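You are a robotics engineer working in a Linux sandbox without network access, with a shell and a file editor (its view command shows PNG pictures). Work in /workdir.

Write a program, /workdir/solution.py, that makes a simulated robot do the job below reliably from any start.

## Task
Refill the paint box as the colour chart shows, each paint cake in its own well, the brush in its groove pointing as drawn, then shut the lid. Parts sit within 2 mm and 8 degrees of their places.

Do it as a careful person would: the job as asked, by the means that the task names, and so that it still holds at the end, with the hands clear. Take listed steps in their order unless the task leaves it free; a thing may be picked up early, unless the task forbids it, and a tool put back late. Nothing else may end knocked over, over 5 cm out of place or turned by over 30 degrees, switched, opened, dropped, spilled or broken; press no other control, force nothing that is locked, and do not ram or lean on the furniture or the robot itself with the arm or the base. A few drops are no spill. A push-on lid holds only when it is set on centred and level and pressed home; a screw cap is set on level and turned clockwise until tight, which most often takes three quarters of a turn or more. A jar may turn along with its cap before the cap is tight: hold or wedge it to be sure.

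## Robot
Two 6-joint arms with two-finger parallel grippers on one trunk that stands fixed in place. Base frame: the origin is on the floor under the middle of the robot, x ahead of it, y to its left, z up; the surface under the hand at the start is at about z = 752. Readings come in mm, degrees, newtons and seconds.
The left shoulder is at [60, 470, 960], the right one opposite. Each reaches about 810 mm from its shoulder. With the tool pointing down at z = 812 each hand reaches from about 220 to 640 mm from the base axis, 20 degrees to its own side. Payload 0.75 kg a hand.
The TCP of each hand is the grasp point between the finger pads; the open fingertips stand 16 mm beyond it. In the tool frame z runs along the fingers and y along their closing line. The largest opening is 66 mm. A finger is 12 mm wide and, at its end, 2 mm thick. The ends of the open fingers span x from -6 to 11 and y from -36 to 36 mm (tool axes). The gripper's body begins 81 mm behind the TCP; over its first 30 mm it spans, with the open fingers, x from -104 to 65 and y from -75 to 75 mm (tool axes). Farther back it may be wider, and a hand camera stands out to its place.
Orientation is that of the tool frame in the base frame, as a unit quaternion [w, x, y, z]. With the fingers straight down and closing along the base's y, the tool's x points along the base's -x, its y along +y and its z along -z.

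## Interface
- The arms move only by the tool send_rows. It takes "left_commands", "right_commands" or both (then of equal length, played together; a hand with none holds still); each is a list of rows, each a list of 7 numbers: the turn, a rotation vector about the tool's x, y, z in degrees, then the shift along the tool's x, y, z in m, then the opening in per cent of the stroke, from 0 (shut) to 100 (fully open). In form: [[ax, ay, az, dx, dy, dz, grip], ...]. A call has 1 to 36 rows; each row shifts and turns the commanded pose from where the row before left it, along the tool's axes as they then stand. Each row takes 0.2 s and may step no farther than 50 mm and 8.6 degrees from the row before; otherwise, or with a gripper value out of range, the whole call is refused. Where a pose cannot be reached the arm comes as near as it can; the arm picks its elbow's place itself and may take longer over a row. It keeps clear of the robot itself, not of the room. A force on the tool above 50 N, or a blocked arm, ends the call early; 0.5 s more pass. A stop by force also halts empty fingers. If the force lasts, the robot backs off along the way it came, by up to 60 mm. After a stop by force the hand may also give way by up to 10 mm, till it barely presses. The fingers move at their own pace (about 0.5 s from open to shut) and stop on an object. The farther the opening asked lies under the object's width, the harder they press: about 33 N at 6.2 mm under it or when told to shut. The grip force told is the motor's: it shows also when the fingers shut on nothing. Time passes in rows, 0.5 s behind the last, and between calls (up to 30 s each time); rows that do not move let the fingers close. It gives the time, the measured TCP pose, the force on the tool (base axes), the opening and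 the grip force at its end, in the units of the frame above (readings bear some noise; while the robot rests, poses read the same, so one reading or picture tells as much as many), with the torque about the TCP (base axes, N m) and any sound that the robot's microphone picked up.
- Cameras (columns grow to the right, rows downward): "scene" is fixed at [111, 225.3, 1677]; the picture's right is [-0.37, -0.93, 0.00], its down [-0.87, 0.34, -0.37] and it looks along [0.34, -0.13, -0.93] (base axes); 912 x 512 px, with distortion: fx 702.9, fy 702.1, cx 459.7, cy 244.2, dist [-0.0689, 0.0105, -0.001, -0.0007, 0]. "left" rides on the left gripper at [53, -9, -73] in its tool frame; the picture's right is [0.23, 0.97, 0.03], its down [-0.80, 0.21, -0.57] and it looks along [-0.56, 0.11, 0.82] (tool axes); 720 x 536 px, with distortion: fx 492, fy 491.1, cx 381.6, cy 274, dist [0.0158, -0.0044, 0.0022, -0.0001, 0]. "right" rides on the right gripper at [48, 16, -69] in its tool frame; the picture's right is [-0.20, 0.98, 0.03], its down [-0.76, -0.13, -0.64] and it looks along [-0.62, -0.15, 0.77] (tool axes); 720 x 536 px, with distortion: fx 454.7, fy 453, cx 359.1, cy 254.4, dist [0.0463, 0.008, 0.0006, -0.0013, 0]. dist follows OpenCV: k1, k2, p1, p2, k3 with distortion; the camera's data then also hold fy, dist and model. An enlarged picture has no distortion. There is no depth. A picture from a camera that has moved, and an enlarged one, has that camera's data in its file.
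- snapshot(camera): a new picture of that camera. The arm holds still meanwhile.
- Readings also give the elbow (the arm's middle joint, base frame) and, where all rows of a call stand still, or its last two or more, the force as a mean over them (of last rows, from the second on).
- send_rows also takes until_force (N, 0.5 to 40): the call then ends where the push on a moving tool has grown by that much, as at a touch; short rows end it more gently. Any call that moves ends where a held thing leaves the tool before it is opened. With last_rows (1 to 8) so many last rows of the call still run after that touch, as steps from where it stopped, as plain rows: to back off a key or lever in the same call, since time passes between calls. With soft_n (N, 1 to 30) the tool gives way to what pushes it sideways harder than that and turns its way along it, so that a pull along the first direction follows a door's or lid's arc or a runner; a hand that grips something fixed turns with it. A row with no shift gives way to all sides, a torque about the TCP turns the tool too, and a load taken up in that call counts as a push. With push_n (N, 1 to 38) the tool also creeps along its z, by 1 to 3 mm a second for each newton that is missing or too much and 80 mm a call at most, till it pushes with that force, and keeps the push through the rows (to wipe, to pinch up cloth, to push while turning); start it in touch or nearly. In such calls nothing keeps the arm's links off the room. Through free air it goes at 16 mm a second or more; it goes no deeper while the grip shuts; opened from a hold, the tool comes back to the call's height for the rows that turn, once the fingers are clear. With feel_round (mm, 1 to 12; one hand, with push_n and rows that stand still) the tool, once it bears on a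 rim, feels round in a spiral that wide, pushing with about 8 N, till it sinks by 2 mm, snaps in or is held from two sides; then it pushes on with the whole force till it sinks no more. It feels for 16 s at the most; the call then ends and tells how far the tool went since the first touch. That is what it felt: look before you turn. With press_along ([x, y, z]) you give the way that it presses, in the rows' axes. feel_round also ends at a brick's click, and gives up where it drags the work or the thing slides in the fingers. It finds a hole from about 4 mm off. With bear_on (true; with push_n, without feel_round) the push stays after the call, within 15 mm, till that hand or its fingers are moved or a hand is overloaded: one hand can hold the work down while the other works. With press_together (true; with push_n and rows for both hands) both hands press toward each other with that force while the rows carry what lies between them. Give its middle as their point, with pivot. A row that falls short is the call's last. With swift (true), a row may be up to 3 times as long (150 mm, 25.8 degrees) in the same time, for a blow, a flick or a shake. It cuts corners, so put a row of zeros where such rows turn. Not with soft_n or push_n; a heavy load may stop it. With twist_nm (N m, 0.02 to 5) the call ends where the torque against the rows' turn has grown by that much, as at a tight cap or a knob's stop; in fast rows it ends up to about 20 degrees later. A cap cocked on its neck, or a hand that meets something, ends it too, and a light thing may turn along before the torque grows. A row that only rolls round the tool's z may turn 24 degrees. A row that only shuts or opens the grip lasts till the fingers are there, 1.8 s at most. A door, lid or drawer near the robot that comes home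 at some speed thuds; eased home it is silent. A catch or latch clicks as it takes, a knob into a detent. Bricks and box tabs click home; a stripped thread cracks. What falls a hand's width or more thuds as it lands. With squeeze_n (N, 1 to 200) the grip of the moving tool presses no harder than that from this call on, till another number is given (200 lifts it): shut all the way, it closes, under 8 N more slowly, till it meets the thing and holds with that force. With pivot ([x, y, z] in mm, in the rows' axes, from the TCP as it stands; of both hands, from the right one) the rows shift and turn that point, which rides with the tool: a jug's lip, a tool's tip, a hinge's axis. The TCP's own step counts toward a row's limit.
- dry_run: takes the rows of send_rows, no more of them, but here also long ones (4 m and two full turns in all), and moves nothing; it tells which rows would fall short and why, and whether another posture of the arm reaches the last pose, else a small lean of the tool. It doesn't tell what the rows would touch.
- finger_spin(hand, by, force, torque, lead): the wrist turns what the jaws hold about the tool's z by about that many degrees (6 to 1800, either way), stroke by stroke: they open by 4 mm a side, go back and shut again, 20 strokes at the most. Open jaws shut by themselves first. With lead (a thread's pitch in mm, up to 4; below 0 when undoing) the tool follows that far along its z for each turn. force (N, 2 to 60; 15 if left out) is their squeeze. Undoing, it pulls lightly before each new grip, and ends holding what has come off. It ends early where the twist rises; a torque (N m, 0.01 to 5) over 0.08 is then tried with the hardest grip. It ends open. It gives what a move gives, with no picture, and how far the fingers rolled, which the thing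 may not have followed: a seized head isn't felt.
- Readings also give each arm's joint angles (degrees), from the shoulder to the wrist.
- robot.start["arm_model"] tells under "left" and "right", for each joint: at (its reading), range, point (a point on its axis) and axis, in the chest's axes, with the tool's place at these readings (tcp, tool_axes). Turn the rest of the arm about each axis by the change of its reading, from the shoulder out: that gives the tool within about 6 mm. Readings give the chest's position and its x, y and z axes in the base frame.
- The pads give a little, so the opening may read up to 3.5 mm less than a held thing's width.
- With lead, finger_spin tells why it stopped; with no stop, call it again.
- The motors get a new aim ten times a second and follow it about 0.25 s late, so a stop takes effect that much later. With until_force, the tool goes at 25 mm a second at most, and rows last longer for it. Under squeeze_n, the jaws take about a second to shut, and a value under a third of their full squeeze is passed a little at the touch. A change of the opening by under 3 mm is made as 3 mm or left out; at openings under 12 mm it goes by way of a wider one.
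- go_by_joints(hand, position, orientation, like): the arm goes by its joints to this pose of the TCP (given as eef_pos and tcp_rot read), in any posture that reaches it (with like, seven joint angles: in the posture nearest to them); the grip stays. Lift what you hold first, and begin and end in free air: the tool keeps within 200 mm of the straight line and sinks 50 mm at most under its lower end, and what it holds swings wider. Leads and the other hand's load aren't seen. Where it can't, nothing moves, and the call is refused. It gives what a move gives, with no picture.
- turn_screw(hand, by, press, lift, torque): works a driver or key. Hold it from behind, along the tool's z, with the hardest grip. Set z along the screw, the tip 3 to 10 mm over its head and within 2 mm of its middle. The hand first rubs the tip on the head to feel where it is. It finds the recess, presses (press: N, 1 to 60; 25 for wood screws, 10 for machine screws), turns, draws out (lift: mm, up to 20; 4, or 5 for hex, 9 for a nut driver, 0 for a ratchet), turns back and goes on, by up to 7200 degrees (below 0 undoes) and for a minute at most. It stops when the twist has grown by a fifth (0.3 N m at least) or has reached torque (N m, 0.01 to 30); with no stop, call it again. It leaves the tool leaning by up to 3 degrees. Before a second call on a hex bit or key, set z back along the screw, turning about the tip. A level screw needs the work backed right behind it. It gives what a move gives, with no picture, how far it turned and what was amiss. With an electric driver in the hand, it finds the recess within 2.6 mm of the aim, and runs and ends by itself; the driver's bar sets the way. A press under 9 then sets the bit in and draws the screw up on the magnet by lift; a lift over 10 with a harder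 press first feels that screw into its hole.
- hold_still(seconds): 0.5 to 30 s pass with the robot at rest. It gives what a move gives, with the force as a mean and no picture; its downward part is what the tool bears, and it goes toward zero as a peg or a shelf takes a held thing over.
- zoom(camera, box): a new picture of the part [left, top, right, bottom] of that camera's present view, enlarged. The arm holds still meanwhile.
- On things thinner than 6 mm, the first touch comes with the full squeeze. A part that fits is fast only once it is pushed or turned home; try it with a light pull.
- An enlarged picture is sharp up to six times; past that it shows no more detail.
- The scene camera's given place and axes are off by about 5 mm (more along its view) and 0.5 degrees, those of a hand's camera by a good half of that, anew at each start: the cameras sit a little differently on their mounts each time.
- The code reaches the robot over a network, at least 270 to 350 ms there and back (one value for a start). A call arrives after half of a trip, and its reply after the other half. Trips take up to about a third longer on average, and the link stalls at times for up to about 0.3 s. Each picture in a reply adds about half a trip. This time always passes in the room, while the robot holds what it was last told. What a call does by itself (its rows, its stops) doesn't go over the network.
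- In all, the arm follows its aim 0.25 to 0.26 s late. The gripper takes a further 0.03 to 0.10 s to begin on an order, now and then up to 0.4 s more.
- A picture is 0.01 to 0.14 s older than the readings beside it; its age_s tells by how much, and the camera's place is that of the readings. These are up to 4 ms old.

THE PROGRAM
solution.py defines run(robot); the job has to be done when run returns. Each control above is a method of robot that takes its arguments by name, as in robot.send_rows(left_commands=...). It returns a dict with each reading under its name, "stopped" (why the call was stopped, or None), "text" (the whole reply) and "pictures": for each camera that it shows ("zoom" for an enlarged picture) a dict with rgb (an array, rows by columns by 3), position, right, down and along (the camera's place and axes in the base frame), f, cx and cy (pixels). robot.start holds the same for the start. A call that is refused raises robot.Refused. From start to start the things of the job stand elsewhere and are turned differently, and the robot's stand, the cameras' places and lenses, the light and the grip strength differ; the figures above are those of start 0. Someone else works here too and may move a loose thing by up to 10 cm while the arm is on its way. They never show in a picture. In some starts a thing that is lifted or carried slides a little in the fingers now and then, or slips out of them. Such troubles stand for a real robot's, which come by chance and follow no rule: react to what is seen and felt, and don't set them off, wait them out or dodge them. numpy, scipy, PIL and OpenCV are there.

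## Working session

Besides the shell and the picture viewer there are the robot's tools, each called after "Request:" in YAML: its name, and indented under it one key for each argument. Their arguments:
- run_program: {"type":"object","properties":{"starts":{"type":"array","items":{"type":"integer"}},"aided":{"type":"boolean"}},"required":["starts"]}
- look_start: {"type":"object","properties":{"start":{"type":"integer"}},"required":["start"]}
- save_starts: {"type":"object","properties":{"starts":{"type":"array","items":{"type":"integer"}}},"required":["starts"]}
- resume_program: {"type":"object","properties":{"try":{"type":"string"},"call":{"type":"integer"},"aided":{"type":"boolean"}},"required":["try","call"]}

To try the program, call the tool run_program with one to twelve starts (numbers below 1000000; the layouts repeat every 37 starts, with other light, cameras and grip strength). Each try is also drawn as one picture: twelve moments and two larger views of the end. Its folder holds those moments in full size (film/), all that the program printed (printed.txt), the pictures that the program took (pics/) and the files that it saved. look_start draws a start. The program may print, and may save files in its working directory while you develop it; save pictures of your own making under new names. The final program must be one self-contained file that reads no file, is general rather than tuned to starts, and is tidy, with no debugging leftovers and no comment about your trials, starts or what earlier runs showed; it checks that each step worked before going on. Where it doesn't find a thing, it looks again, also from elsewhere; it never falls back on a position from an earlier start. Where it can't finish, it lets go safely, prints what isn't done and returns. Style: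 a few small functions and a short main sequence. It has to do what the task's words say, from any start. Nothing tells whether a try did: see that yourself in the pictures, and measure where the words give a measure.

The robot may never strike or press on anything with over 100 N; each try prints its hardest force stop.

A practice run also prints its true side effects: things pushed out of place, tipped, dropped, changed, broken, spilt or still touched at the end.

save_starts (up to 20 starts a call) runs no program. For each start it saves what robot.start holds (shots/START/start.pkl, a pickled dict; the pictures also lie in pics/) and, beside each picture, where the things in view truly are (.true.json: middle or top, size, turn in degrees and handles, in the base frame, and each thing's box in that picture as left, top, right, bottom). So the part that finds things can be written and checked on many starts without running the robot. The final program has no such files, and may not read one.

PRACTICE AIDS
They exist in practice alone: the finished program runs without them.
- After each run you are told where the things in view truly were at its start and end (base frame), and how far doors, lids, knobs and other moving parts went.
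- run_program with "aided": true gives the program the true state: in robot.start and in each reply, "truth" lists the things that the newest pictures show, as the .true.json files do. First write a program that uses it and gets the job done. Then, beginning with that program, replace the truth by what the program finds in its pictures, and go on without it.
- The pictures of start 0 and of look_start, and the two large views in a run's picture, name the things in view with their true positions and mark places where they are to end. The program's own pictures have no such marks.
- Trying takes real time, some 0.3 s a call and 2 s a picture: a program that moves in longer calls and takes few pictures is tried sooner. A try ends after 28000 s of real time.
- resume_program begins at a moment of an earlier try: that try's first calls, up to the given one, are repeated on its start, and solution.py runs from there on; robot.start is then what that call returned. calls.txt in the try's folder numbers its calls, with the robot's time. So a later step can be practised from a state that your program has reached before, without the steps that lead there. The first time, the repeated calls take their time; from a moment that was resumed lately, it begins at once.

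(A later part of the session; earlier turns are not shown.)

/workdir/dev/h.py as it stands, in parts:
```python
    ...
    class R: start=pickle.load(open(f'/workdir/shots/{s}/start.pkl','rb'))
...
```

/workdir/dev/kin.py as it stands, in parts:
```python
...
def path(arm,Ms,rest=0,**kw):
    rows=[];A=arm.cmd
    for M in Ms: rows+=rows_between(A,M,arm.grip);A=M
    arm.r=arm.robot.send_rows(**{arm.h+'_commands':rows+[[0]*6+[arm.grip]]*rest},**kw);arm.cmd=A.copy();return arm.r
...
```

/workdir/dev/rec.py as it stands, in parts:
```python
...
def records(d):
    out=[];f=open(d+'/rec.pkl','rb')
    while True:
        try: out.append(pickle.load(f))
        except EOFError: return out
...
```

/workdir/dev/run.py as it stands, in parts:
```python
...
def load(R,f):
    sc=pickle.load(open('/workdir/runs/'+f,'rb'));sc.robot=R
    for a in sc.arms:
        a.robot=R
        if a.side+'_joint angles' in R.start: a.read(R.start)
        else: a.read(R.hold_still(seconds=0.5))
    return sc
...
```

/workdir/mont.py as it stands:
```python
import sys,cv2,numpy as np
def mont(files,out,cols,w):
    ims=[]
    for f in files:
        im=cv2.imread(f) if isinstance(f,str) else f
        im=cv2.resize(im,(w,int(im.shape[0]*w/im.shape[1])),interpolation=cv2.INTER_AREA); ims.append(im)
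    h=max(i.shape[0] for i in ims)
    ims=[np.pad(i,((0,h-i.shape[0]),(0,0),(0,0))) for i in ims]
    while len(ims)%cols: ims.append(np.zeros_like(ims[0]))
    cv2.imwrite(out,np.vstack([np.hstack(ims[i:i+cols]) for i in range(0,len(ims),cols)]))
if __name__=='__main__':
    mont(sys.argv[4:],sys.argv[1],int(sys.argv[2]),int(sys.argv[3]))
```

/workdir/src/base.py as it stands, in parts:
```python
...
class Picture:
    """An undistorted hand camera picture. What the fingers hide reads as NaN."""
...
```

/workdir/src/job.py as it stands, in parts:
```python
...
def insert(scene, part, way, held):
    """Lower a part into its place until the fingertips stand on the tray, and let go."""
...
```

```bash
cd /workdir; cat src/plan.py src/look.py
```

```text
from see import *

# ---------------------------------------------------------------- planning

DOWN = turn(Y * np.pi)
TILTS = rad([-40, -32, -22, -11, 0, 11, 22, 32])
BODY = np.r_[grid((-20, 0, 20), range(-75, 76, 10), (-74, -90)), grid((40, 52, 65), range(-32, 33, 16), (-68, -80, -94)),
             grid(range(-115, -20, 12), (-25, 0, 25), (-84, -107, -130)),
             [(36 * np.cos(a), 36 * np.sin(a), z) for a, z in grid(rad(range(0, 360, 45)), range(-240, -100, 30))]]


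@functools.cache
def hand_points(opening):
    fingers = [a + (b - a) * part for side in (1, -1) for a, b in itertools.pairwise(finger_sections(opening, side))
               for part in (0, 0.12, 0.25, 0.5, 0.75, 1)]
    return np.vstack(fingers + [BODY])


def tall_things(scene):
    """The robot's own platform, the chart, the low and the tall things behind it, and the lid."""
    blocks = [PLATFORM]
    if scene.chart is not None:
        blocks += [scene.chart_block()] + [Block(levelled(scene.chart), (-900, front, -200), (900, 500, height - CHART_HEIGHT))
                                           for front, height in ((-22, 40), (70, 250))]
    return blocks if scene.box is None else blocks + scene.lid_blocks()


def strain(arm, pose):
    """How far a pose stretches the arm (mm from shoulder to wrist); infinite if a joint cannot take it."""
    q = np.degrees(arm.solve(pose) - arm.offset)
    possible = (q > [-150, -95, 19, -100, 12, -166]).all() and (q < [150, 66, 168, 100, 120, 166]).all()
    stretch = norm(arm.reach(pose))
    return stretch if possible and stretch < STRETCH + 0.1 else np.inf


def travel(scene, arm, goal):
    """Go to a pose over the top of whatever is in the way, with the other arm out of it."""
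    for other in scene.arms:
        if other is not arm and scene.busy is other:
            park(scene, other)
    scene.busy = arm
    ends, blocks, points = (arm.pose, goal), tall_things(scene), np.r_[hand_points(round(arm.opening)), arm.load]
    if scene.table is not None:
        blocks.append(Block(np.eye(4), (0, -2000, 0), (2000, 2000, scene.table + 20)))
    short = norm((goal - arm.pose)[:2, 3]) < 25 and norm(rotation_of(inv(goal) @ arm.pose)) < 0.3
    wanted = np.array([min([22] + [clearance([block], apply(end, points)) - 1 for end in ends]) for block in blocks])
    for height in np.arange(min(end[2, 3] for end in ends), 1150, 12):
        over = [shift(z=max(0, height - end[2, 3])) @ end for end in ends]
        swept = np.array([apply(arm.forward(arm.between(*over, part)), points) for part in np.linspace(0, 1, 25)])
        if ([clearance([block], swept) for block in blocks] >= (wanted if short else np.maximum(wanted, 12))).all():
            break
    arm.move(*over, goal, speed=0.6 if short else 1)


def hover(scene, arm, goal):
    """Go to a pose well above a goal from which the camera shows it."""
    target, back, points = apply(goal, FINGERTIP), unit(goal[:2, 0]), hand_points(round(arm.opening))
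    for height, distance in itertools.product((110, 70, 40), range(0, 141, 20)):
        pose = arm.within_reach(shift(*back * distance, height) @ goal)
        x, y, z = apply(inv(pose @ arm.mount), target)
        if y > -0.36 * z and strain(arm, pose) < np.inf and clearance(tall_things(scene), apply(pose, points)) > 8:
            return travel(scene, arm, pose)
    return travel(scene, arm, shift(z=25) @ goal)


def park(scene, arm):
    travel(scene, arm, shift(300, 470 * arm.sign, 1020) @ DOWN)
    scene.busy = None


def viewpoint(scene, arm, target, distance, earlier, yaws=range(0, 360, 30), slant=33):
    """A pose that shows the target clear of the fingers and is unlike the earlier ones; None if there is none."""
    sight = unit([16, 0, 16] - arm.mount[:3, 3])
    focus = shift(*-(arm.mount[:3, 3] + sight * distance))
    blocks, points, options = tall_things(scene), np.r_[hand_points(OPEN), arm.load], []
    for yaw, tip, lean in rad(grid(yaws, (-35, -20, -5, 10), (-25, 0, 25))):
        pose = shift(*target) @ turn(Z * yaw) @ turn(X * lean) @ turn(-Y * tip) @ DOWN @ focus
        if strain(arm, pose) < 590 and (pose[:3, :3] @ sight)[2] < -np.cos(rad(slant)):
            novelty = min([norm(pose[:3, :3] - other[:3, :3]) for other in earlier], default=0)
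            options.append((min(novelty, 1) - 0.1 * norm(arm.solve(pose) - arm.joints), pose))
    for _, pose in sorted(options, key=lambda option: -option[0]):
        line = np.linspace((pose @ arm.mount)[:3, 3], target, 60)
        if clearance(blocks, apply(pose, points)) > 30 and clearance(blocks, line) > 12:
            return pose
    return None


Way = collections.namedtuple("Way", "cost arm pose hold span opening kind")


def standing(tilt):
    """The tool's pose when its fingertips stand on the origin, tilted about their closing line."""
    return shift(z=4.9 * abs(np.sin(tilt)) + 0.4) @ turn(Y * tilt) @ DOWN @ shift(*-FINGERTIP)


def awkwardness(arm, tool, opening, tall, low):
    """A cost for coming down on a pose near the end of the arm's reach or close to other things."""
    stretch = max(strain(arm, tool @ turn(Z * rad(roll))) for roll in (-7, 7))
    if stretch == np.inf:
        return np.inf
    points = apply(tool, np.r_[hand_points(round(opening)), np.linspace(arm.mount[:3, 3], FINGERTIP, 12)])
    room = min(clearance(tall, points + grid([0], [0], (-3, 15, 30, 50, 80))[:, None]), clearance(low, points - 3 * Z) + 3)
    return np.inf if room < 2.5 else (max(0, stretch - 570) / 15) ** 2 + (max(0, 11 - room) / 3) ** 2


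def ways_to_hold(scene, part, pose, leans=(0,), skews=(0,)):
    """The best way of each kind (arm, grip, tilt) to hold a part at a pose.

    A way has the part's pose, turned or leant as the fingers would have it, and the tool's pose relative to that.
    """
    tall, low, ways = tall_things(scene), [], {}
    if pose[2, 3] < scene.table + 8:
        low = [scene.shell_block()] + [Block(other.pose, -other.size / 2, other.size / 2) for other in scene.loose()
                                       if other is not part and norm(other.pose[:3, 3] - pose[:3, 3]) < 80]
    for kind in itertools.product(scene.arms, part.grips, TILTS):
        arm, (yaw, span), tilt = kind
        hold = turn(Z * rad(yaw)) @ shift(z=part.bare - part.size[2] / 2) @ standing(tilt)
        cost = 0 if low or span < 20 else 0.3 + 3 * np.sin(tilt - rad(28)) ** 2
        best = Way(np.inf, arm, pose, hold, span, OPEN, kind)
        for lean, skew, flip in itertools.product(leans, skews if span < 20 else (0,), part.ways_round):
            total = cost + (tilt / rad(30)) ** 2 + (lean / 6) ** 2 + (skew / 14) ** 2
            if total < best.cost:
                posed = pose @ turn(Z * rad(flip + skew)) @ turn(apply(turn(Z * rad(yaw)), X) * rad(lean))
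                opening = (span + 13 * abs(np.sin(rad(skew)))) / np.cos(rad(skew)) + (14 if low else 10)
                total += awkwardness(arm, posed @ hold, opening, tall, low)
                best = Way(total, arm, posed, hold, span, opening, kind) if total < best.cost else best
        ways[kind] = best
    return ways


def cheapest(takes, puts):
    return min(((takes[kind].cost + puts[kind].cost, takes[kind], puts[kind]) for kind in takes), key=lambda pair: pair[0])


def free_spots(scene, part):
    """Places on the table where a part can be put down, those that both arms reach best first."""
    ground = shift(z=scene.table + part.size[2] / 2 - scene.chart[2, 3]) @ levelled(scene.chart)
    spots = apply(ground, grid(range(-280, 331, 15), range(-265, -124, 15), [0]))
    blocks = [scene.shell_block()] + [Block(other.pose, -other.size / 2, other.size / 2) for other in scene.loose() if other is not part]
    room = np.min([block.distances(spots + Z * height) - margin for things, height, margin in
                   ((blocks, 0, 18), (tall_things(scene), 80, 40)) for block in things], axis=0)
    spots = spots[room > part.size.max() / 2]
    spots, chosen = spots[np.argsort(np.max([norm(spots - arm.shoulder, axis=1) for arm in scene.arms], axis=0))], []
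    for spot in spots:
        if all(norm(spot - other) > 40 for other in chosen):
            chosen.append(spot)
    return chosen


def plan_carry(scene, part):
    """(cost, way to take, way to put, whether into the box): straight there, or to a spot from which that is easier."""
    takes = ways_to_hold(scene, part, part.pose, (0, -7, 7), part.skews)
    puts = ways_to_hold(scene, part, scene.box @ part.seat, leans=(0, -4, 4, -8, 8))
    plans = [(*cheapest(takes, puts), True)]
    for index, spot in enumerate(free_spots(scene, part)):
        if min(plan[0] for plan in plans) < 3 + 0.5 * index:
            break
        for yaw in range(0, 360 // len(part.ways_round), 30):
            between = ways_to_hold(scene, part, shift(*spot) @ turn(Z * rad(yaw)))
            cost, take, put = cheapest(takes, between)
            plans.append((2 + 0.5 * cost + cheapest(between, puts)[0], take, put, False))
    return min(plans, key=lambda plan: plan[0])


def astride_lid(scene, angle, bearing):
    """The tool's pose, turned as given in the box's frame, and the opening that put the lid's edge loosely between the fingers."""
    section = np.r_[grid([0], np.arange(90.4, 0, -1), (-6, 1)), [(0, 91, 5)]] * scene.scale
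    frame = scene.box @ bearing
    points = apply(inv(frame) @ scene.lid_frame(angle), section)
    level = points[[0, -1], 2].min() - 8
    low, high = np.percentile(points[points[:, 2] > level - 2, 1], (0, 100))
    return frame @ shift(0, (low + high) / 2, level), min(high - low + 4, OPEN)


def plan_sweep(scene):
    """An arm, and the poses and openings with which it can guide the lid down."""
    options, others = [], tall_things(scene)[:-len(LID)]
    for along, lean in itertools.product((0, -25, 25, -50, 50), (0, 15, 30, 42, -15)):
        bearing = shift(along) @ turn(X * rad(lean))
        angles = np.linspace(scene.lid, rad(24 - min(lean, 0)), 30)
        frames, openings = zip(*[astride_lid(scene, angle, bearing) for angle in angles])
        for arm, flip, tilt in itertools.product(scene.arms, (0, np.pi), TILTS):
            poses = [frame @ turn(Z * flip) @ standing(tilt) for frame in frames]
            cost = (along / 40) ** 2 + ((lean - 5) / 25) ** 2 + (tilt / rad(30)) ** 2
            if cost < min([option[0] for option in options], default=np.inf):
                cost += max(awkwardness(arm, poses[i], openings[i] + 20, others, []) for i in (0, 10, 20, 29))
                options.append((cost, arm, poses, list(openings)))
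    return min(options, key=lambda option: option[0])


def plan_press(scene):
    """An arm and the pose in which its fingertips stand on the shut lid, by the catch."""
    top, others = scene.lid_frame(0) @ shift(*np.array([0, 82, -5.7]) * scene.scale), tall_things(scene)[:-len(LID)]
    options = []
    for arm, yaw, tilt in itertools.product(scene.arms, rad(range(0, 360, 15)), TILTS):
        pose = shift(*top[:3, 3]) @ turn(Z * yaw) @ standing(tilt)
        options.append(((tilt / rad(20)) ** 2 + awkwardness(arm, pose, 0, others, []), arm, pose))
    return min(options, key=lambda option: option[0])
from plan import *

# ---------------------------------------------------------------- looking round

# Safe places to look for the chart from: x, y, z, then how far the hand is turned and tipped forward (degrees).
LOOKOUTS = {"left": [(260, 400, 1020, -25, 15), (280, 200, 1040, -25, 12), (260, 90, 1030, 15, 14),
                     (250, 520, 1000, -45, 22), (250, 280, 1080, 5, 5), (260, 0, 1020, -10, 18)],
            "right": [(290, -220, 1000, 35, 22), (290, 30, 1030, 40, 16), (250, -60, 1050, 15, 12),
                      (330, 0, 1040, 65, 22), (250, -350, 1000, 45, 25), (250, 50, 1020, 0, 18)]}


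def find_chart(scene, arm):
    """Look for the chart until this arm has seen it well."""
    pictures, fits = [], []
    for x, y, z, yaw, tip in LOOKOUTS[arm.side]:
        travel(scene, arm, shift(x, y, z) @ turn(Z * rad(yaw)) @ turn(-Y * rad(tip)) @ DOWN)
        pictures.append(arm.look())
        fits.append(search_chart(pictures[-1]))
        chart, matched, missed = max(fits, key=lambda fit: fit[1] - 2 * fit[2])
        if len(fits) >= 3 and matched - 2 * missed > 0.45:
            break
    if matched - missed < 0.25:
        raise Trouble("the colour chart was not found")
    if scene.chart is None:
        scene.chart = chart
    calibrate_mount(arm, pictures)
    return pictures


def chart_sightings(scene, pictures, search):
    sightings = []
    for picture in pictures:
        fits = [picture.fit(scene.chart, CHART_EDGES, (14, 8, 4, 2))] + ([search_chart(picture)] if search else [])
        pose, matched, missed = max(fits, key=lambda fit: fit[1] - fit[2])
        if matched > 0.25 and missed < 0.3 * matched:
            sightings.append(("chart", picture, inv(picture.pose) @ pose, matched))
    return sightings


def scan(scene, arm, spots):
    """Pictures of spots on the table, given along the chart's foot and away from the robot."""
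    pictures = []
    for spot in spots:
        target = apply(levelled(scene.chart), (*spot, -CHART_HEIGHT))
        way = scene.chart[:3, 3] + 150 * X - target
        yaws = np.degrees(np.arctan2(way[1], way[0])) + np.array([-30, 0, 30])
        pose = viewpoint(scene, arm, target, 370, [p.tool for p in scene.pictures + pictures if p.arm is arm], yaws)
        if pose is not None:
            travel(scene, arm, pose)
            pictures.append(arm.look())
    return pictures


def survey(scene):
    """Find chart and box, and calibrate both arms on them."""
    left, right = scene.arms
    scene.busy = right
    scene.pictures = find_chart(scene, left) + find_chart(scene, right)
    scene.calibrate(chart_sightings(scene, scene.pictures, True))
    scene.pictures += scan(scene, right, [(140, -120), (140, -250), (320, -120), (320, -250)])
    scene.pictures += scan(scene, left, [(-260, -130), (-260, -250), (-60, -130), (140, -120), (140, -250), (-60, -240)])
    for arm in scene.arms:
        calibrate_mount(arm, [p for p in scene.pictures if p.arm is arm])
    sightings = chart_sightings(scene, scene.pictures, True)
    scene.calibrate(sightings)
    brush_direction = read_chart(scene, sightings)
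    scene.table = scene.chart[2, 3] - CHART_HEIGHT
    anywhere = shift(420, 170, scene.table + TRAY_HEIGHT)
    fits = [search_box(scene, picture, anywhere, (560, 700), range(0, 360, 10)) for picture in scene.pictures]
    _, scene.box, _, _ = max(fits, key=lambda fit: fit[2] - fit[0])
    earlier = []
    for distance in (280, 240, 200, 180):
        pose = viewpoint(scene, left, scene.box[:3, 3], distance, earlier)
        if pose is not None:
            travel(scene, left, pose)
            earlier.append(pose)
            scene.pictures.append(left.look())
    sightings = chart_sightings(scene, scene.pictures, False)
    for picture in scene.pictures:
        _, pose, matched, missed = search_box(scene, picture, levelled(scene.box), (230, 170), [0])
        if matched > 0.4 and missed < 0.7 * matched:
            sightings.append(("box", picture, inv(picture.pose) @ pose, matched))
    residual = scene.calibrate(sightings)
    note("survey", residual, scene.scale)
    scene.table = scene.box[2, 3] - TRAY_HEIGHT * scene.scale
    scene.parts = [Cake(scene, well) for well in range(12)] + [Brush(scene, brush_direction)]


def nearest_arm(scene, point):
    return min(scene.arms, key=lambda arm: norm(arm.shoulder - point) - 120 * (arm is scene.busy))


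def follow_box(scene, picture):
    """Bring the box's pose up to date; returns whether the picture shows it."""
    box, matched, missed = picture.fit(scene.box, WELL_EDGES * scene.scale, (4, 2, 1, 0.6), (1, 1, 5, 20, 20, 20))
    mismatch = box_mismatch(scene, picture, box)
    note("  box", error_of(inv(scene.box) @ box), matched, missed, mismatch)
    if matched < 0.2 or missed > 0.7 * matched or mismatch > 0.2:
        mismatch, box, matched, missed = search_box(scene, picture, levelled(scene.box), (400, 360), range(-40, 41, 8))
        note("  BOX SEARCH", error_of(inv(scene.box) @ box), matched, missed, mismatch)
        if matched < 0.3 or missed > 0.7 * matched or mismatch > 0.2:
            return False
    scene.box = box
    return True


def find_box(scene, arm):
    earlier = []
    for distance in (260, 340, 340, 400):
        pose = viewpoint(scene, arm, scene.box[:3, 3], distance, earlier, slant=40)
        if pose is not None:
            travel(scene, arm, pose)
            earlier.append(pose)
            if follow_box(scene, arm.look()):
                return
    raise Trouble("the paint box was not found")


def close_up(scene, place, pictures):
    """A picture of a place from near and above: one of these if there is one, else a new one, which joins them."""
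    for picture in pictures[::-1]:
        sight = picture.pose[:3, 3] - place[:3, 3]
        in_view = np.isfinite(picture.colours(place, grid((-25, 0, 25), (-25, 0, 25), [0]))).all()
        line = place[:3, 3] + np.linspace(0, sight, 40)
        if in_view and norm(sight) < 300 and unit(sight)[2] > 0.9 and clearance(scene.lid_blocks(), line) > 15:
            return picture
    for slant, arm in itertools.product((14, 28, 45), [nearest_arm(scene, place[:3, 3])] + scene.arms):
        pose = viewpoint(scene, arm, place[:3, 3], 230, [], slant=slant)
        if pose is not None:
            travel(scene, arm, pose)
            pictures.append(arm.look())
            return pictures[-1]
    return None


def find_parts(scene, parts, pictures):
    """Find parts of one kind on the table and tell by their colours which is which."""
    kind, found = parts[0], []
    known = [Block(other.pose, -other.size / 2, other.size / 2) for other in scene.loose()]
    plane = shift(z=scene.table + kind.size[2] / 2 - scene.chart[2, 3]) @ levelled(scene.chart) @ shift(30, -180)
    places = spot(scene, pictures, plane, (1000, 330), kind.scores, kind.angles, 25)
    places = [place for score, place in places if score > 0.05 and clearance(known, place[:3, 3]) > 10]
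    for place in places[:len(parts) + 6]:
        if len(found) < len(parts) and all(norm((place - pose)[:3, 3]) > 10 for pose, _ in found):
            picture = close_up(scene, place, pictures)
            if picture is not None:
                pose, matched, _ = search_part(scene, kind, picture, place)
                note("candidate", pose[:3, 3], matched, stands_out(kind, picture, pose))
                if matched > 0.45 and stands_out(kind, picture, pose) > 0.1 and all(norm((pose - other)[:3, 3]) > 10 for other, _ in found):
                    found.append((pose, [part.mismatch(picture, pose) ** 2 for part in parts]))
    if found:
        for row, column in zip(*linear_sum_assignment([costs for _, costs in found])):
            parts[column].pose = found[row][0]
            note("found", parts[column].name, found[row][0][:3, 3], found[row][1][column])


def search(scene, parts):
    """Look for parts of one kind: round where they were last, then all over the table."""
    ground = inv(levelled(scene.chart))
    near = [apply(ground, part.last_seen)[:2] for part in parts if part.last_seen is not None]
    for spots in ([np.clip(spot + (side, 0), (-300, -250), (330, -130)) for spot in near for side in (-50, 50)],
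                  grid((330, 190, 50, -90, -230), (-120, -250))):
        missing, pictures = [part for part in parts if part.pose is None], []
        for spot in spots if missing else []:
            place = apply(levelled(scene.chart), (*spot, 0))
            pictures += scan(scene, nearest_arm(scene, place), [spot])
        if pictures:
            find_parts(scene, missing, pictures)
```

```bash
cd /workdir; cat src/job.py; cat dev/drv_full021.py dev/run.py dev/dbg.py dev/ed.py
```

```text
from look import *

# ---------------------------------------------------------------- handling

SQUEEZE = 25


class Lost(Trouble):
    """A part is not where it was thought to be."""


def track(scene, part, picture, span, depth):
    """Bring a lying part's pose up to date."""
    part.pose[2, 3] = scene.table + picture.arm.floor + part.size[2] / 2
    pose, matched, missed = search_part(scene, part, picture, part.pose) if span > 11 else fit_part(part, picture, part.pose, span, depth)
    pose = min((pose @ turn(Z * rad(flip)) for flip in part.ways_round), key=lambda other: norm(other - part.pose))
    note("  track", error_of(inv(part.pose) @ pose)[[0, 1, 2, 5]], matched, missed, part.mismatch(picture, pose), stands_out(part, picture, pose))
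    show("track", picture, (pose, outline(part, picture, pose)), scene=scene, part=part)
    if matched < 0.35 or not stands_out(part, picture, pose) > 0.06 or abs(heading(inv(part.pose) @ pose)) > rad(10):
        raise Lost(f"{part.name} is not where it was")
    part.pose = pose


def feel_table(scene, part, arm, grasp):
    """Set the open fingers down on the table on either side of a part, and note its height."""
    for _ in range(3):
        travel(scene, arm, shift(z=14 - part.bare) @ part.pose @ grasp)
        track(scene, part, arm.look(), 5, 0.3)
        arm.settle(shift(z=4.5 - part.bare) @ part.pose @ grasp, inv(grasp), np.full(3, 2.0))
        arm.press()
        felt = arm.fingertips()[:, 2].min() - scene.table - 0.4
        note("  felt", felt, arm.floor, error_of(inv(part.pose) @ arm.pose @ inv(grasp)))
        if felt < arm.floor + 4.5:
            arm.floor = felt
            return track(scene, part, arm.look(), 3, 0.1)
    raise Lost(f"the fingers did not get down beside {part.name}")


def take(scene, part, way):
    """Pick a part up, with as much of it left bare below the fingertips as it needs; returns its pose in the tool's frame."""
    arm, grasp = way.arm, inv(part.pose) @ way.pose @ way.hold
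    arm.opening = way.opening
    hover(scene, arm, part.pose @ grasp)
    track(scene, part, arm.look(), 25, 1)
    feel_table(scene, part, arm, grasp)
    for _ in range(5):
        if part.bare:
            arm.settle(part.pose @ grasp, inv(grasp), np.array([1.8, 1.8, 0.7]))
        arm.grip(0, squeeze_n=SQUEEZE)
        if abs(arm.width - way.span + 0.5) > 2:
            raise Lost(f"{part.name} was not gripped")
        arm.press()
        held = shift(*(inv(arm.pose) @ part.pose - inv(way.hold))[:3, 3] * [1, 0, 1]) @ inv(way.hold)
        note("  shut", arm.width, way.span, error_of(way.hold @ held)[:3])
        if not part.bare or abs((way.hold @ held)[2, 3]) < 1.0:
            break
        arm.grip(way.opening)
    arm.load = Block(held, -part.size / 2, part.size / 2).corners
    arm.lift(30)
    return in_hand(scene, part, arm.look(), held)


def in_hand(scene, part, picture, held):
    """Where a part sits between the fingers."""
    picture = copy.copy(picture)
    picture.hide_fingers()
    pose, along = picture.tool @ held, np.round(unit(held[0, :3] * [1, 1, 0]))
    edges = outline(part, picture, pose)
    slid = picture.slide(pose, edges, np.outer(np.arange(-3, 3.1, 0.3), np.r_[0, 0, 0, along]))
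    fitted, matched, missed = picture.fit(slid, edges, (1.0, 0.8, 0.6), (0.2, 0.2, 1, 0.7, 0.7, 0.05), signed=False, tolerance=1.0)
    note("  held", error_of(inv(pose) @ fitted), matched, missed, picture.width)
    show("held", picture, (fitted, edges), (pose, edges[::3]), scene=scene, part=part)
    return inv(picture.tool) @ fitted


def sight_seat(scene, part, arm, seat, held):
    """How far the camera shows a held part from a pose in the box, in the box's axes."""
    picture, before = arm.look(), scene.box
    if not follow_box(scene, picture) or norm((scene.box - before)[:3, 3]) > 12:
        raise Trouble("the paint box has moved")
    in_hand(scene, part, picture, held)
    miss = error_of(inv(scene.box @ shift(*seat[:3, 3])) @ picture.tool @ held @ inv(turn(rotation_of(seat))))
    note("  miss", miss)
    return miss


def insert(scene, part, way, held):
    """Lower a part into its place until the fingertips stand on the tray, and let go."""
    arm, seat = way.arm, inv(scene.planned_box) @ way.pose
    seat = shift(z=2.2 - Block(seat, -part.size / 2, part.size / 2).corners[:, 2].min()) @ seat
    hover(scene, arm, scene.box @ seat @ inv(held))
    sight_seat(scene, part, arm, seat, held)
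    travel(scene, arm, shift(z=9) @ scene.box @ seat @ inv(held))
    sight_seat(scene, part, arm, seat, held)
    for attempt in range(8):
        arm.settle(scene.box @ seat @ inv(held), held @ inv(turn(rotation_of(seat))), 0.9 * part.play)
        if (abs(sight_seat(scene, part, arm, seat, held)[[0, 1, 5]]) < np.r_[part.play[:2], 1.2] * 1.1**attempt).all():
            arm.press()
            miss = sight_seat(scene, part, arm, seat, held)
            height = apply(inv(scene.box), arm.fingertips())[:, 2].min()
            note("  PRESSED", miss[:3], height, apply(inv(arm.pose @ held), arm.fingertips())[:, 2].min() + part.size[2] / 2)
            if height < 1.3 and (abs(miss[:2]) < part.slack).all():
                break
    else:
        raise Trouble(f"{part.name} could not be lined up")
    arm.grip(max(arm.width + 5, 12.5))
    arm.load = np.zeros((0, 3))
    part.done = True
    if isinstance(part, Cake):
        scene.well_colours[part.well] = 0.9 * part.colour
    arm.lift(35)
    picture = arm.look()
    follow_box(scene, picture)
    show("after", picture, scene=scene, part=part)


def put_down(scene, part, way, held):
    arm, goal = way.arm, shift(z=way.arm.floor) @ way.pose @ inv(held)
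    travel(scene, arm, shift(z=25) @ goal)
    arm.move(shift(z=5) @ goal, speed=0.4)
    arm.press()
    part.pose = levelled(arm.pose @ held)
    arm.grip(arm.width + 12)
    arm.load = np.zeros((0, 3))
    arm.lift(30)


def carry(scene, part):
    scene.planned_box = scene.box
    cost, taking, putting, home = plan_carry(scene, part)
    note("CARRY", part.name, cost, taking.arm.side, taking.span, np.degrees(taking.kind[2]), home, error_of(inv(part.pose) @ taking.pose)[3:], taking.cost, putting.cost)
    if cost == np.inf:
        raise Trouble(f"{part.name} cannot be reached")
    part.last_seen = part.pose[:3, 3].copy()
    held = take(scene, part, taking)
    (insert if home else put_down)(scene, part, putting, held)
import sys;sys.path[:0]=['/workdir/src','/workdir/dev']
from run import *
def run(robot):
    R=begin(robot);t0=time.time();sc=Scene(R);survey(sc)
    find_parts(sc,sc.parts[12:],sc.pictures);find_parts(sc,sc.parts[:12],sc.pictures);R.hold_still(seconds=.5);save(sc,'found')
    tries=collections.Counter()
    for group in (sc.parts[:12],sc.parts[12:]):
      while True:
        todo=[p for p in group if not p.done and tries[p]<4]
        if not todo: break
        lost=[p for p in todo if p.pose is None]
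        if lost:
            tries.update(lost);search(sc,lost);continue
        part=min(todo,key=lambda p:norm((p.pose-sc.box)[:3,3]));tries[part]+=1
        try:
            carry(sc,part)
            if part.done: note('RESULT',part.name,seated(R,sc,sc.parts.index(part)))
        except Trouble as e:
            note('TROUBLE',part.name,e);print(R.n,part.name,str(e)[:150]);arm=sc.busy;show('trouble',arm.look())
            if 'reached' in str(e): tries[part]=9;continue
            if 'box has' in str(e): return
            part.last_seen=arm.pose[:3,3];part.pose=None;arm.load=np.zeros((0,3));arm.grip(45);arm.move(raised(arm,arm.pose,30))
    oblique(sc);R.hold_still(seconds=.5);save(sc,'full')
    try: shut_lid(sc)
    except Trouble as e: print(e)
    print(time.time()-t0)
import sys,os,pickle,time,traceback,copy,glob
import rec,dbg,job,numpy as np
from job import *
N=['white','yellow','scarlet','crimson','bright blue','dark blue','light green','dark green','ochre','light brown','dark brown','black']
NAMES=[n+' paint cake' for n in N]+['pocket paintbrush']
def begin(robot):
    R=rec.Rec(robot);dbg.R=R;dbg.LOG=open('log.txt','w');return R
def save(sc,tag):
    keep=[(a.robot,a.reply) for a in sc.arms];P=getattr(sc,'pictures',[]);sc.pictures=[];rb=getattr(sc,'robot',None);sc.robot=None
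    for a in sc.arms: a.robot=a.reply=None
    pickle.dump(sc,open(f'scene_{tag}.pkl','wb'));sc.pictures=P;sc.robot=rb
    for a,(r,q) in zip(sc.arms,keep): a.robot,a.reply=r,q
    dbg.note('SAVED',tag)
def load(R,f):
    sc=pickle.load(open('/workdir/runs/'+f,'rb'));sc.robot=R
    for a in sc.arms:
        a.robot=R
        if a.side+'_joint angles' in R.start: a.read(R.start)
        else: a.read(R.hold_still(seconds=0.5))
    return sc
def truth(R):
    return {t['name']:t for t in R.last.get('truth',[])}
def seated(R,sc,i):
    T=truth(R);b=T.get('watercolour paint box');c=T.get(NAMES[i])
    if not(b and c): return 'unseen'
    B=shift(*b['centre'][:2],b['foot_top_z'][0])@turn(Z*rad(b['yaw']-180))@shift(y=3.2*sc.scale)
    return dbg.fmt(apply(inv(B),c['centre'])-[*sc.parts[i].seat[:2,3],0])+' yaw %d tilt %d box %s %d'%((c['yaw']-b['yaw']+90)%180-90,c['tilt'],b['centre'],b['yaw'])
def start_no(): return int(os.getcwd().split('start')[-1])
def oblique(sc):
    arm=nearest_arm(sc,sc.box[:3,3]);arm.opening=66;earlier=[]
    for d in (170,170,170,170):
        pose=viewpoint(sc,arm,sc.box[:3,3],d,earlier,slant=50)
        if pose is not None: travel(sc,arm,pose);earlier.append(pose);p=arm.look();follow_box(sc,p);show('check',p)
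import numpy as np,cv2,os,pickle
LOG=None;R=None;SHOW=True;META=None
def fmt(a):
    if isinstance(a,(float,np.floating)): return '%.2f'%a
    if isinstance(a,np.ndarray): return '['+' '.join('%.2f'%x for x in a.ravel())+']'
    return str(a)
def note(*a):
    t=('%d '%R.n if R else '')+' '.join(fmt(x) for x in a)
    if LOG: LOG.write(t+'\n');LOG.flush()
    else: print(t)
def show(tag,p,*items,scene=None,part=None):
    global META
    if not SHOW or R is None: return
    META=META or open('meta.pkl','wb');a=p.arm
    pickle.dump(dict(n=R.n,tag=tag,side=a.side,arm=dict(offset=a.offset,mount=a.mount,given_mount=a.given_mount,white=a.white,load=a.load,width=p.width),poses=[i[0] for i in items],
        box=scene and scene.box,well_colours=scene and scene.well_colours.copy(),part=part and scene.parts.index(part),done=scene and [q.done for q in scene.parts]),META);META.flush()
    im=np.ascontiguousarray(p.rgb[...,::-1]);im=cv2.resize(im,None,fx=2,fy=2,interpolation=cv2.INTER_CUBIC)
    for (pose,E),c in zip(items,[(0,255,0),(255,0,255),(0,255,255)]):
        V=np.linalg.inv(p.pose)@pose
        for u in p.pixels(E[:,:3]@V[:3,:3].T+V[:3,3]):
            if abs(u).max()<5000: cv2.circle(im,tuple((((u+.5)*2-.5)*16).astype(int).tolist()),16,c,-1,cv2.LINE_AA,4)
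    os.makedirs('dbg',exist_ok=True);cv2.imwrite('dbg/%04d_%s.jpg'%(R.n,tag),im,[1,85])
def sub(f,a,b,n=1):
    f='/workdir/src/'+f+'.py';s=open(f).read();assert s.count(a)==1 or (n==0 and a in s),(f,a,s.count(a));open(f,'w').write(s.replace(a,b))
def between(f,a,b,new):
    f='/workdir/src/'+f+'.py';s=open(f).read();i=s.index(a);j=s.index(b,i) if b else len(s);open(f,'w').write(s[:i]+new+s[j:])
```

```bash
cd /workdir; cat dev/rec.py dev/events.py dev/h.py; sed -n '/^def shut_lid/,$p' dev/src_021/job.py; cat t27.py; ls runs
```

```text
import pickle,glob,os,cv2,numpy as np,time
np.set_printoptions(precision=2,suppress=True,linewidth=220,floatmode='fixed')
def strip(r):
    r=dict(r);r['pictures']={k:{a:b for a,b in p.items() if a!='rgb'} for k,p in r.get('pictures',{}).items()};return r
class Rec:
    def __init__(s,robot):
        s._r=robot;s.start=robot.start;s.Refused=robot.Refused;s.f=open('rec.pkl','wb');s.n=0;pickle.dump(('start',{},strip(s.start)),s.f)
    def __getattr__(s,name):
        def call(**kw):
            try: r=getattr(s._r,name)(**kw)
            except s.Refused as e:
                pickle.dump((name,kw,str(e)),s.f);s.f.flush();raise
            s.n+=1;s.last=r;pickle.dump((name,kw,strip(r)),s.f);s.f.flush();return r
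        return call
def records(d):
    out=[];f=open(d+'/rec.pkl','rb')
    while True:
        try: out.append(pickle.load(f))
        except EOFError: return out
class End(BaseException): pass
class Replay:
    class Refused(Exception): pass
    def __init__(s,d):
        s.d=d;s.R=records(d);s.i=0;s.n=0
        s.files=sorted([f for f in glob.glob(d+'/pics/*.png') if not os.path.basename(f).startswith('000_')],key=lambda f:int(os.path.basename(f).split('_')[0]));s.k=0
        s.start=s.lastmove=s.R[0][2]
        for c,p in s.start['pictures'].items(): p['rgb']=cv2.imread(f'{d}/pics/000_{c}.png')[...,::-1].copy()
    def __getattr__(s,name):
        def call(**kw):
            while True:
                s.i+=1
                if s.i>=len(s.R): raise End('end')
                n,k,r=s.R[s.i];pic=n in('snapshot','zoom')
                if pic==(name in('snapshot','zoom')): break
                if pic: s.i-=1;return s.lastmove
            if not pic and not isinstance(r,str): s.lastmove=r
            if isinstance(r,str): raise s.Refused(r)
            s.n+=1;r=dict(r);r['pictures']={c:dict(p) for c,p in r['pictures'].items()}
            for c,p in r['pictures'].items(): s.file=s.files[s.k];p['rgb']=cv2.imread(s.file)[...,::-1].copy();s.k+=1
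            s.last=r;return r
        return call
def layout(s):
    import json
    T={}
    for c in ['scene','left','right']:
        for t in json.load(open(f'/workdir/shots/{s%37}/pics/000_{c}.true.json'))['things']: T[t['name']]=t
    return T
def changes(d,tol=2):
    last={}
    for i,(n,k,r) in enumerate(records(d)):
        if isinstance(r,str): continue
        if 'left_eef_pos' in r: mv=r
        for t in r.get('truth',[]):
            o=last.get(t['name']);last[t['name']]=(i,t)
            if o and (np.abs(np.subtract(o[1]['centre'],t['centre'])).max()>=tol): print(o[0],'->',i,t['name'],o[1]['centre'],t['centre'],t.get('yaw'),t.get('tilt'),'L',np.round(mv['left_eef_pos']),'R',np.round(mv['right_eef_pos']),mv['clock'])
import sys,glob;sys.path[:0]=['/workdir/dev']
import rec,numpy as np
from numpy.linalg import norm
def events(d):
    last={};out=[]
    for i,(n,k,r) in enumerate(rec.records(d)):
        if isinstance(r,str): continue
        if 'left_eef_pos' in r: mv=r
        if r.get('stopped') and 'as was asked' not in r['stopped']: out.append(f"{i} STOP {r['stopped'][:150]}")
        if r.get('heard') and r['heard']!='click': out.append(f"{i} heard {r['heard']}")
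        for t in r.get('truth',[]):
            c=np.array(t['centre']);dist=min(norm(c-mv[s+'_eef_pos']) for s in('left','right'))
            o=last.get(t['name']);last[t['name']]=(i,c,dist)
            if o and 'lid' not in t['name'] and norm(o[1]-c)>15 and dist>22 and o[2]>22: out.append(f"{o[0]}->{i} {t['name']} {o[1].astype(int)} {c.astype(int)} tilt {t.get('tilt')} hand dist old {min(norm(o[1]-mv[s+'_eef_pos']) for s in('left','right')):.0f}")
    return out
if __name__=='__main__':
  for d in sys.argv[1:]:
    try:
        for e in events(d): print(d[5:],e)
    except FileNotFoundError: pass
import sys;sys.path[:0]=['/workdir/src','/workdir/dev','/workdir']
import rec,job,see,base,dbg,pickle,glob,time,os
from job import *
from mont import mont
def bgr(im): return np.ascontiguousarray(np.clip(np.nan_to_num(im),0,255).astype(np.uint8)[...,::-1])
def draw(im,p,pose,E,c=(0,255,0),k=1,o=(0,0)):
    for u in p.pixels(apply(inv(p.pose)@pose,E[:,:3])):
        if abs(u).max()<5000: cv2.circle(im,tuple((((u-o+.5)*k-.5)*16).astype(int).tolist()),12,c,-1,cv2.LINE_AA,4)
    return im
N=['white','yellow','scarlet','crimson','bright blue','dark blue','light green','dark green','ochre','light brown','dark brown','black']
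def truescene(s):
    class R: start=pickle.load(open(f'/workdir/shots/{s}/start.pkl','rb'))
    sc=Scene(R);t=rec.layout(s);b=t['watercolour paint box'];c=t['colour chart']
    sc.scale=b['size'][0]/142;sc.table=b['foot_top_z'][0];sc.palette=np.ones((12,3))
    sc.box=shift(*b['centre'][:2],sc.table+13*sc.scale)@turn(Z*rad(b['yaw']-180))@shift(y=3.2*sc.scale)
    sc.chart=shift(*c['centre'][:2],sc.table+135.3)@turn(Z*rad(c['yaw']))@turn(X*CHART_LEAN)
    sc.parts=[Cake(sc,i) for i in range(12)]+[Brush(sc,np.pi)]
    for p,n in zip(sc.parts,[n+' paint cake' for n in N]+['pocket paintbrush']):
        if n in t: p.pose=shift(*t[n]['centre'][:2],sc.table+p.size[2]/2)@turn(Z*rad(t[n]['yaw']))
    return sc
def shut_lid(scene):
    find_box(scene, nearest_arm(scene, scene.box[:3, 3]))
    cost, arm, poses, openings = plan_sweep(scene)
    note("SWEEP", cost)
    if cost == np.inf:
        raise Trouble("the lid cannot be reached")
    arm.opening = min(openings[0] + 20, OPEN)
    travel(scene, arm, raised(arm, poses[0], 45))
    arm.move(poses[0], speed=0.4)
    arm.drive([arm.solve(pose) for pose in poses], openings)
    away = (poses[-1] - poses[0])[:3, 3] * [1, 1, 0]
    arm.move(shift(*8 * unit(away) + 25 * Z) @ arm.pose, speed=0.2)
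    scene.lid = 0.0
    cost, arm, pose = plan_press(scene)
    note("PRESS", cost)
    arm.opening = 0
    travel(scene, arm, raised(arm, pose, 30))
    for force in (10, 20, 30, 38):
        arm.touch(pose, force)
        note("  pressed", force, arm.reply.get("heard"), (arm.pose - pose)[:3, 3])
        if "click" in str(arm.reply.get("heard")):
            break
    arm.move(raised(arm, arm.pose, 60), speed=0.5)
import sys;sys.path.insert(0,'dev')
from h import *
for s in map(int,sys.argv[1:]):
    try: sc=truescene(s)
    except KeyError as e: print(s,e);continue
    t0=time.time();txt=[]
    for p in sorted(sc.loose(),key=lambda p:(p is sc.parts[-1],-p.pose[1,3])):
        c,a,b,d=plan_carry(sc,p);p.done=True
        txt.append('%.1f%s%s%s'%(c,a.arm.side[0] if d else a.arm.side[0].upper(),'w'*int(8<a.span<20),'b'*(p is sc.parts[-1])))
    print(s,' '.join(txt),'%.0fs'%(time.time()-t0),flush=True)
002_start1
004_start0
005_start0
006_start0
008_start0
009_start26
010_start0
010_start10
010_start16
010_start19
010_start22
010_start28
010_start3
010_start7
011_start10
011_start14
011_start5
012_start5
013_start1
013_start10
013_start34
013_start7
014_start1
014_start10
014_start15
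014_start29
014_start33
014_start34
014_start5
014_start7
015_start34
016_start34
017_start34
018_start0
018_start29
018_start7
019_start34
020_start34
021_start0
021_start29
021_start3
021_start5
021_start7
021_start8
022_start0
023_start0
024_start0
```

View /workdir/start0/pics/000_scene.png

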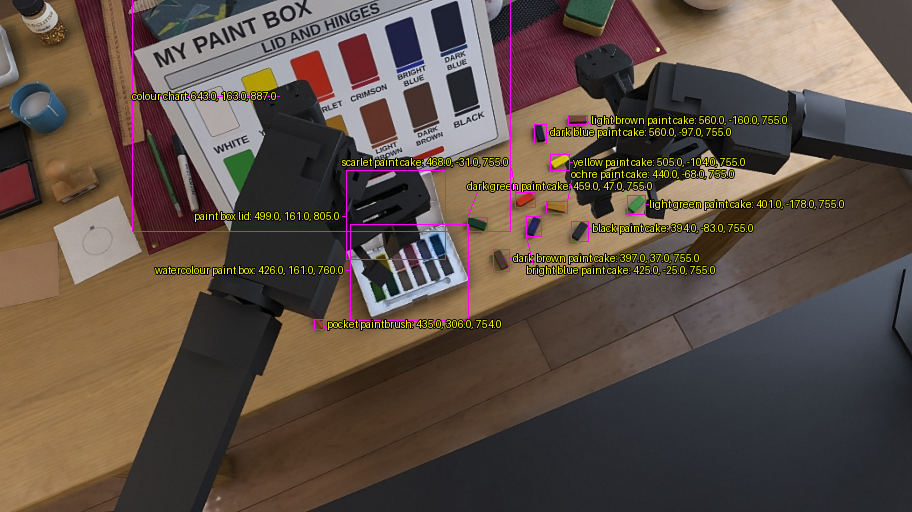

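```bash
cd /workdir; for s in 0 3 5 7 8 29; do echo "== $s"; grep candidate runs/021_start$s/log.txt | head -16 | awk '{printf "%s/%s ", $(NF-1), $NF}'; echo; grep " found " runs/021_start$s/log.txt | head -13 | awk '{printf "%s ", $NF}'; echo; done; grep -h "  track" runs/021_start{0,3,7,29}/log.txt | awk '{print $(NF-1)}' | sort -n | awk '{a[NR]=$1} END{print a[1],a[int(NR/2)],a[int(NR*.9)],a[int(NR*.97)],a[NR]}'; python dev/events.py runs/0{14,18,21}_* | cut -c1-170
```

```text
== 0
0.76/0.69 0.82/1.60 0.83/1.40 0.80/1.33 0.78/0.88 0.86/1.46 0.83/0.92 0.85/0.92 0.77/1.29 0.94/0.90 0.44/0.27 0.80/0.50 0.34/0.02 0.68/0.58 0.28/0.49 0.75/0.80 
0.00 0.10 0.05 0.00 0.01 0.01 0.01 0.00 0.02 0.00 0.00 0.00 0.00 
== 3
0.70/0.61 0.81/1.46 0.62/1.27 0.79/1.40 0.76/1.30 0.77/0.84 1.00/0.79 0.77/0.90 0.94/1.28 0.77/0.84 0.55/0.03 0.11/0.12 0.76/1.02 0.85/0.50 0.81/0.33 0.72/0.85 
0.00 0.01 0.21 0.09 0.02 0.01 0.02 0.03 0.00 0.00 0.00 0.00 0.00 
== 5
0.75/0.86 0.70/1.53 0.79/1.28 0.75/1.32 0.72/0.83 0.81/1.13 0.91/1.14 0.80/1.15 0.95/0.66 0.68/0.53 0.59/0.76 0.25/0.03 0.86/0.35 0.53/0.31 0.71/1.06 0.79/1.05 
0.00 0.05 0.08 0.01 0.12 0.01 0.01 0.00 0.03 0.03 0.07 0.01 0.06 
== 7
0.85/1.08 0.66/0.97 0.71/1.35 0.74/1.24 0.95/1.17 0.92/1.40 0.85/0.93 0.66/0.80 0.79/0.96 0.91/0.77 0.59/0.59 0.48/0.05 0.64/1.31 0.38/0.36 0.80/0.48 0.46/0.09 
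0.00 0.01 0.01 0.02 0.04 0.01 0.03 0.00 0.01 0.00 0.00 0.01 0.00 
== 8
0.59/0.56 0.64/1.18 0.71/0.90 0.81/1.27 0.79/1.15 0.80/0.67 0.93/1.08 0.72/0.71 0.70/1.00 0.62/0.86 0.64/0.49 0.22/0.03 0.52/0.14 0.95/0.37 0.60/0.59 0.59/0.61 
0.00 0.13 0.04 0.01 0.01 0.03 0.03 0.03 0.00 0.14 0.05 0.11 0.00 
== 29
0.79/0.46 0.87/1.14 0.95/1.10 0.93/1.10 0.86/1.04 0.71/1.34 0.64/0.75 0.47/0.82 0.39/0.04 0.78/0.70 0.82/0.54 0.71/0.54 0.54/0.03 0.40/0.09 0.42/0.07 0.72/0.48 
0.00 0.07 0.15 0.01 0.01 0.02 0.03 0.02 0.03 0.02 0.04 0.01 0.01 
0.00 0.11 0.33 1.00 1.10
014_start1 55->56 light brown paint cake [465  -6 746] [472 -25 746] tilt 0 hand dist old 64
014_start1 56->57 light brown paint cake [472 -25 746] [483 -54 746] tilt 0 hand dist old 71
014_start34 55->56 watercolour paint box [363 312 761] [340 407 761] tilt 0 hand dist old 195
021_start0 97->98 dark brown paint cake [397  37 755] [376 -35 755] tilt 0 hand dist old 64
021_start5 113->114 light brown paint cake [552 -55 755] [552 -54 795] tilt 1 hand dist old 62
021_start5 115->116 light brown paint cake [552 -54 795] [418  19 781] tilt 1 hand dist old 170
021_start5 117->118 light brown paint cake [419  19 780] [423  21 755] tilt 0 hand dist old 28
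021_start8 198->199 dark brown paint cake [449 187 872] [448 188 769] tilt 2 hand dist old 82
021_start8 352->353 dark green paint cake [325   2 747] [339  70 747] tilt 0 hand dist old 30
021_start8 418->419 white paint cake [447 117 874] [446 117 773] tilt 0 hand dist old 81
021_start8 534->535 watercolour paint box [443 173 753] [359 138 753] tilt 0 hand dist old 327
021_start8 534->535 white paint cake [445 118 755] [359  83 755] tilt 0 hand dist old 362
021_start8 534->535 dark green paint cake [467 150 755] [383 114 755] tilt 0 hand dist old 338
021_start8 534->535 yellow paint cake [436 136 755] [352 102 755] tilt 0 hand dist old 350
021_start8 534->535 ochre paint cake [459 168 755] [376 133 755] tilt 0 hand dist old 327
021_start8 534->535 scarlet paint cake [428 156 755] [345 122 755] tilt 0 hand dist old 338
021_start8 534->535 dark brown paint cake [450 187 755] [368 152 755] tilt 0 hand dist old 316
021_start8 534->535 black paint cake [434 226 755] [353 192 755] tilt 0 hand dist old 296
021_start8 534->535 dark blue paint cake [404 213 755] [322 180 755] tilt 0 hand dist old 308
021_start8 534->535 pocket paintbrush [500 284 746] [403 261 746] tilt 1 hand dist old 278
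021_start8 523->535 colour chart [624 133 879] [527  85 880] tilt 0 hand dist old 311
021_start8 539 STOP stopped in row 9 (left hand): the force on the tool passed its limit at 50 N (the readings are from after the stop); the commanded pose is now the mea
021_start8 538->539 colour chart [527  85 880] [608  79 881] tilt 1 hand dist old 202
```

```bash
cd /workdir; cat >> dev/h.py <<'EOF'
def pictures(run,ns):
    """raw picture data by call number"""
    d='/workdir/runs/'+run;R=[r for r in rec.records(d) if not isinstance(r[2],str)]
    files=sorted([f for f in glob.glob(d+'/pics/*.png') if not os.path.basename(f).startswith('000_')],key=lambda f:int(os.path.basename(f).split('_')[0]));k=0;out={};mv=R[0][2]
    for n,(name,kw,r) in enumerate(R):
        if n==0: continue
        if 'left_eef_pos' in r: mv=r
        for c,p in r['pictures'].items():
            if n in ns: out[n]=(c,dict(p,rgb=cv2.imread(files[k])[...,::-1].copy()),mv,r.get('truth',[]))
            k+=1
    return out
def metas(run):
    out=[];f=open(f'/workdir/runs/{run}/meta.pkl','rb')
    while True:
        try: out.append(pickle.load(f))
        except EOFError: return out
def rebuild(run,pick,tag='found'):
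    sc=pickle.load(open(f'/workdir/runs/{run}/scene_{tag}.pkl','rb'));M=[m for m in metas(run) if pick(m)];P=pictures(run,{m['n'] for m in M})
    for m in M:
        c,data,mv,T=P[m['n']];a=copy.copy(sc.arms[c=='right']);a.__dict__.update(m['arm'])
        if m['box'] is not None: sc.box=m['box'];sc.well_colours=m['well_colours']
        m['truth']={t['name']:t for t in T}
        yield sc,m,Picture(a,data)
EOF
for s in 0 3 5 29; do awk '/CARRY the brush/{f=1} f&&/track|held/{print $1,$2,$3,$4,$5,$6}' runs/021_start$s/log.txt | tr '\n' ';'; echo; done
```

```text
722 track [-1.10 0.82 -0.54 -0.91];724 track [-0.47 -0.55 -0.05 -0.20];726 track [1.56 -0.33 -0.04 1.24];730 held [0.63 -0.04 0.02 0.00;732 held [-0.02 0.04 0.01 -0.00;734 held [-0.01 0.08 0.01 -0.00;742 held [0.00 -0.23 0.02 -0.00;748 held [0.04 -0.32 0.01 -0.00;751 held [0.03 -0.32 0.01 -0.00;
534 track [9.27 -0.99 0.05 2.73];545 track [11.54 -1.61 0.18 2.72];
670 track [0.85 1.16 -0.46 0.49];672 track [-0.53 -0.21 -0.09 -0.27];674 track [1.25 0.27 0.02 0.00];678 held [5.74 0.17 -0.00 0.00;680 held [1.89 0.00 0.00 0.00;682 held [1.20 0.01 -0.00 -0.00;690 held [1.99 -0.06 0.01 0.00;698 held [2.13 0.06 0.01 -0.00;
665 track [9.58 3.08 0.03 -7.43];676 track [9.98 -1.07 -0.06 2.25];
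```

```bash
cd /workdir; cat > t36.py <<'EOF'
import sys;sys.path.insert(0,'dev')
from h import *
ims=[]
for run,ns in (('021_start0',[724,726,730,748]),('021_start5',[672,674,678,690])):
    for n in ns:
        f=glob.glob(f'runs/{run}/dbg/{n:04d}_*')[0];ims.append(cv2.resize(cv2.imread(f)[:,350:1150],None,fx=.55,fy=.55,interpolation=cv2.INTER_AREA))
cv2.imwrite('v/a.png',np.vstack([np.hstack(ims[:4]),np.hstack(ims[4:])]))
EOF
python t36.py
```

```text
(no output)
```

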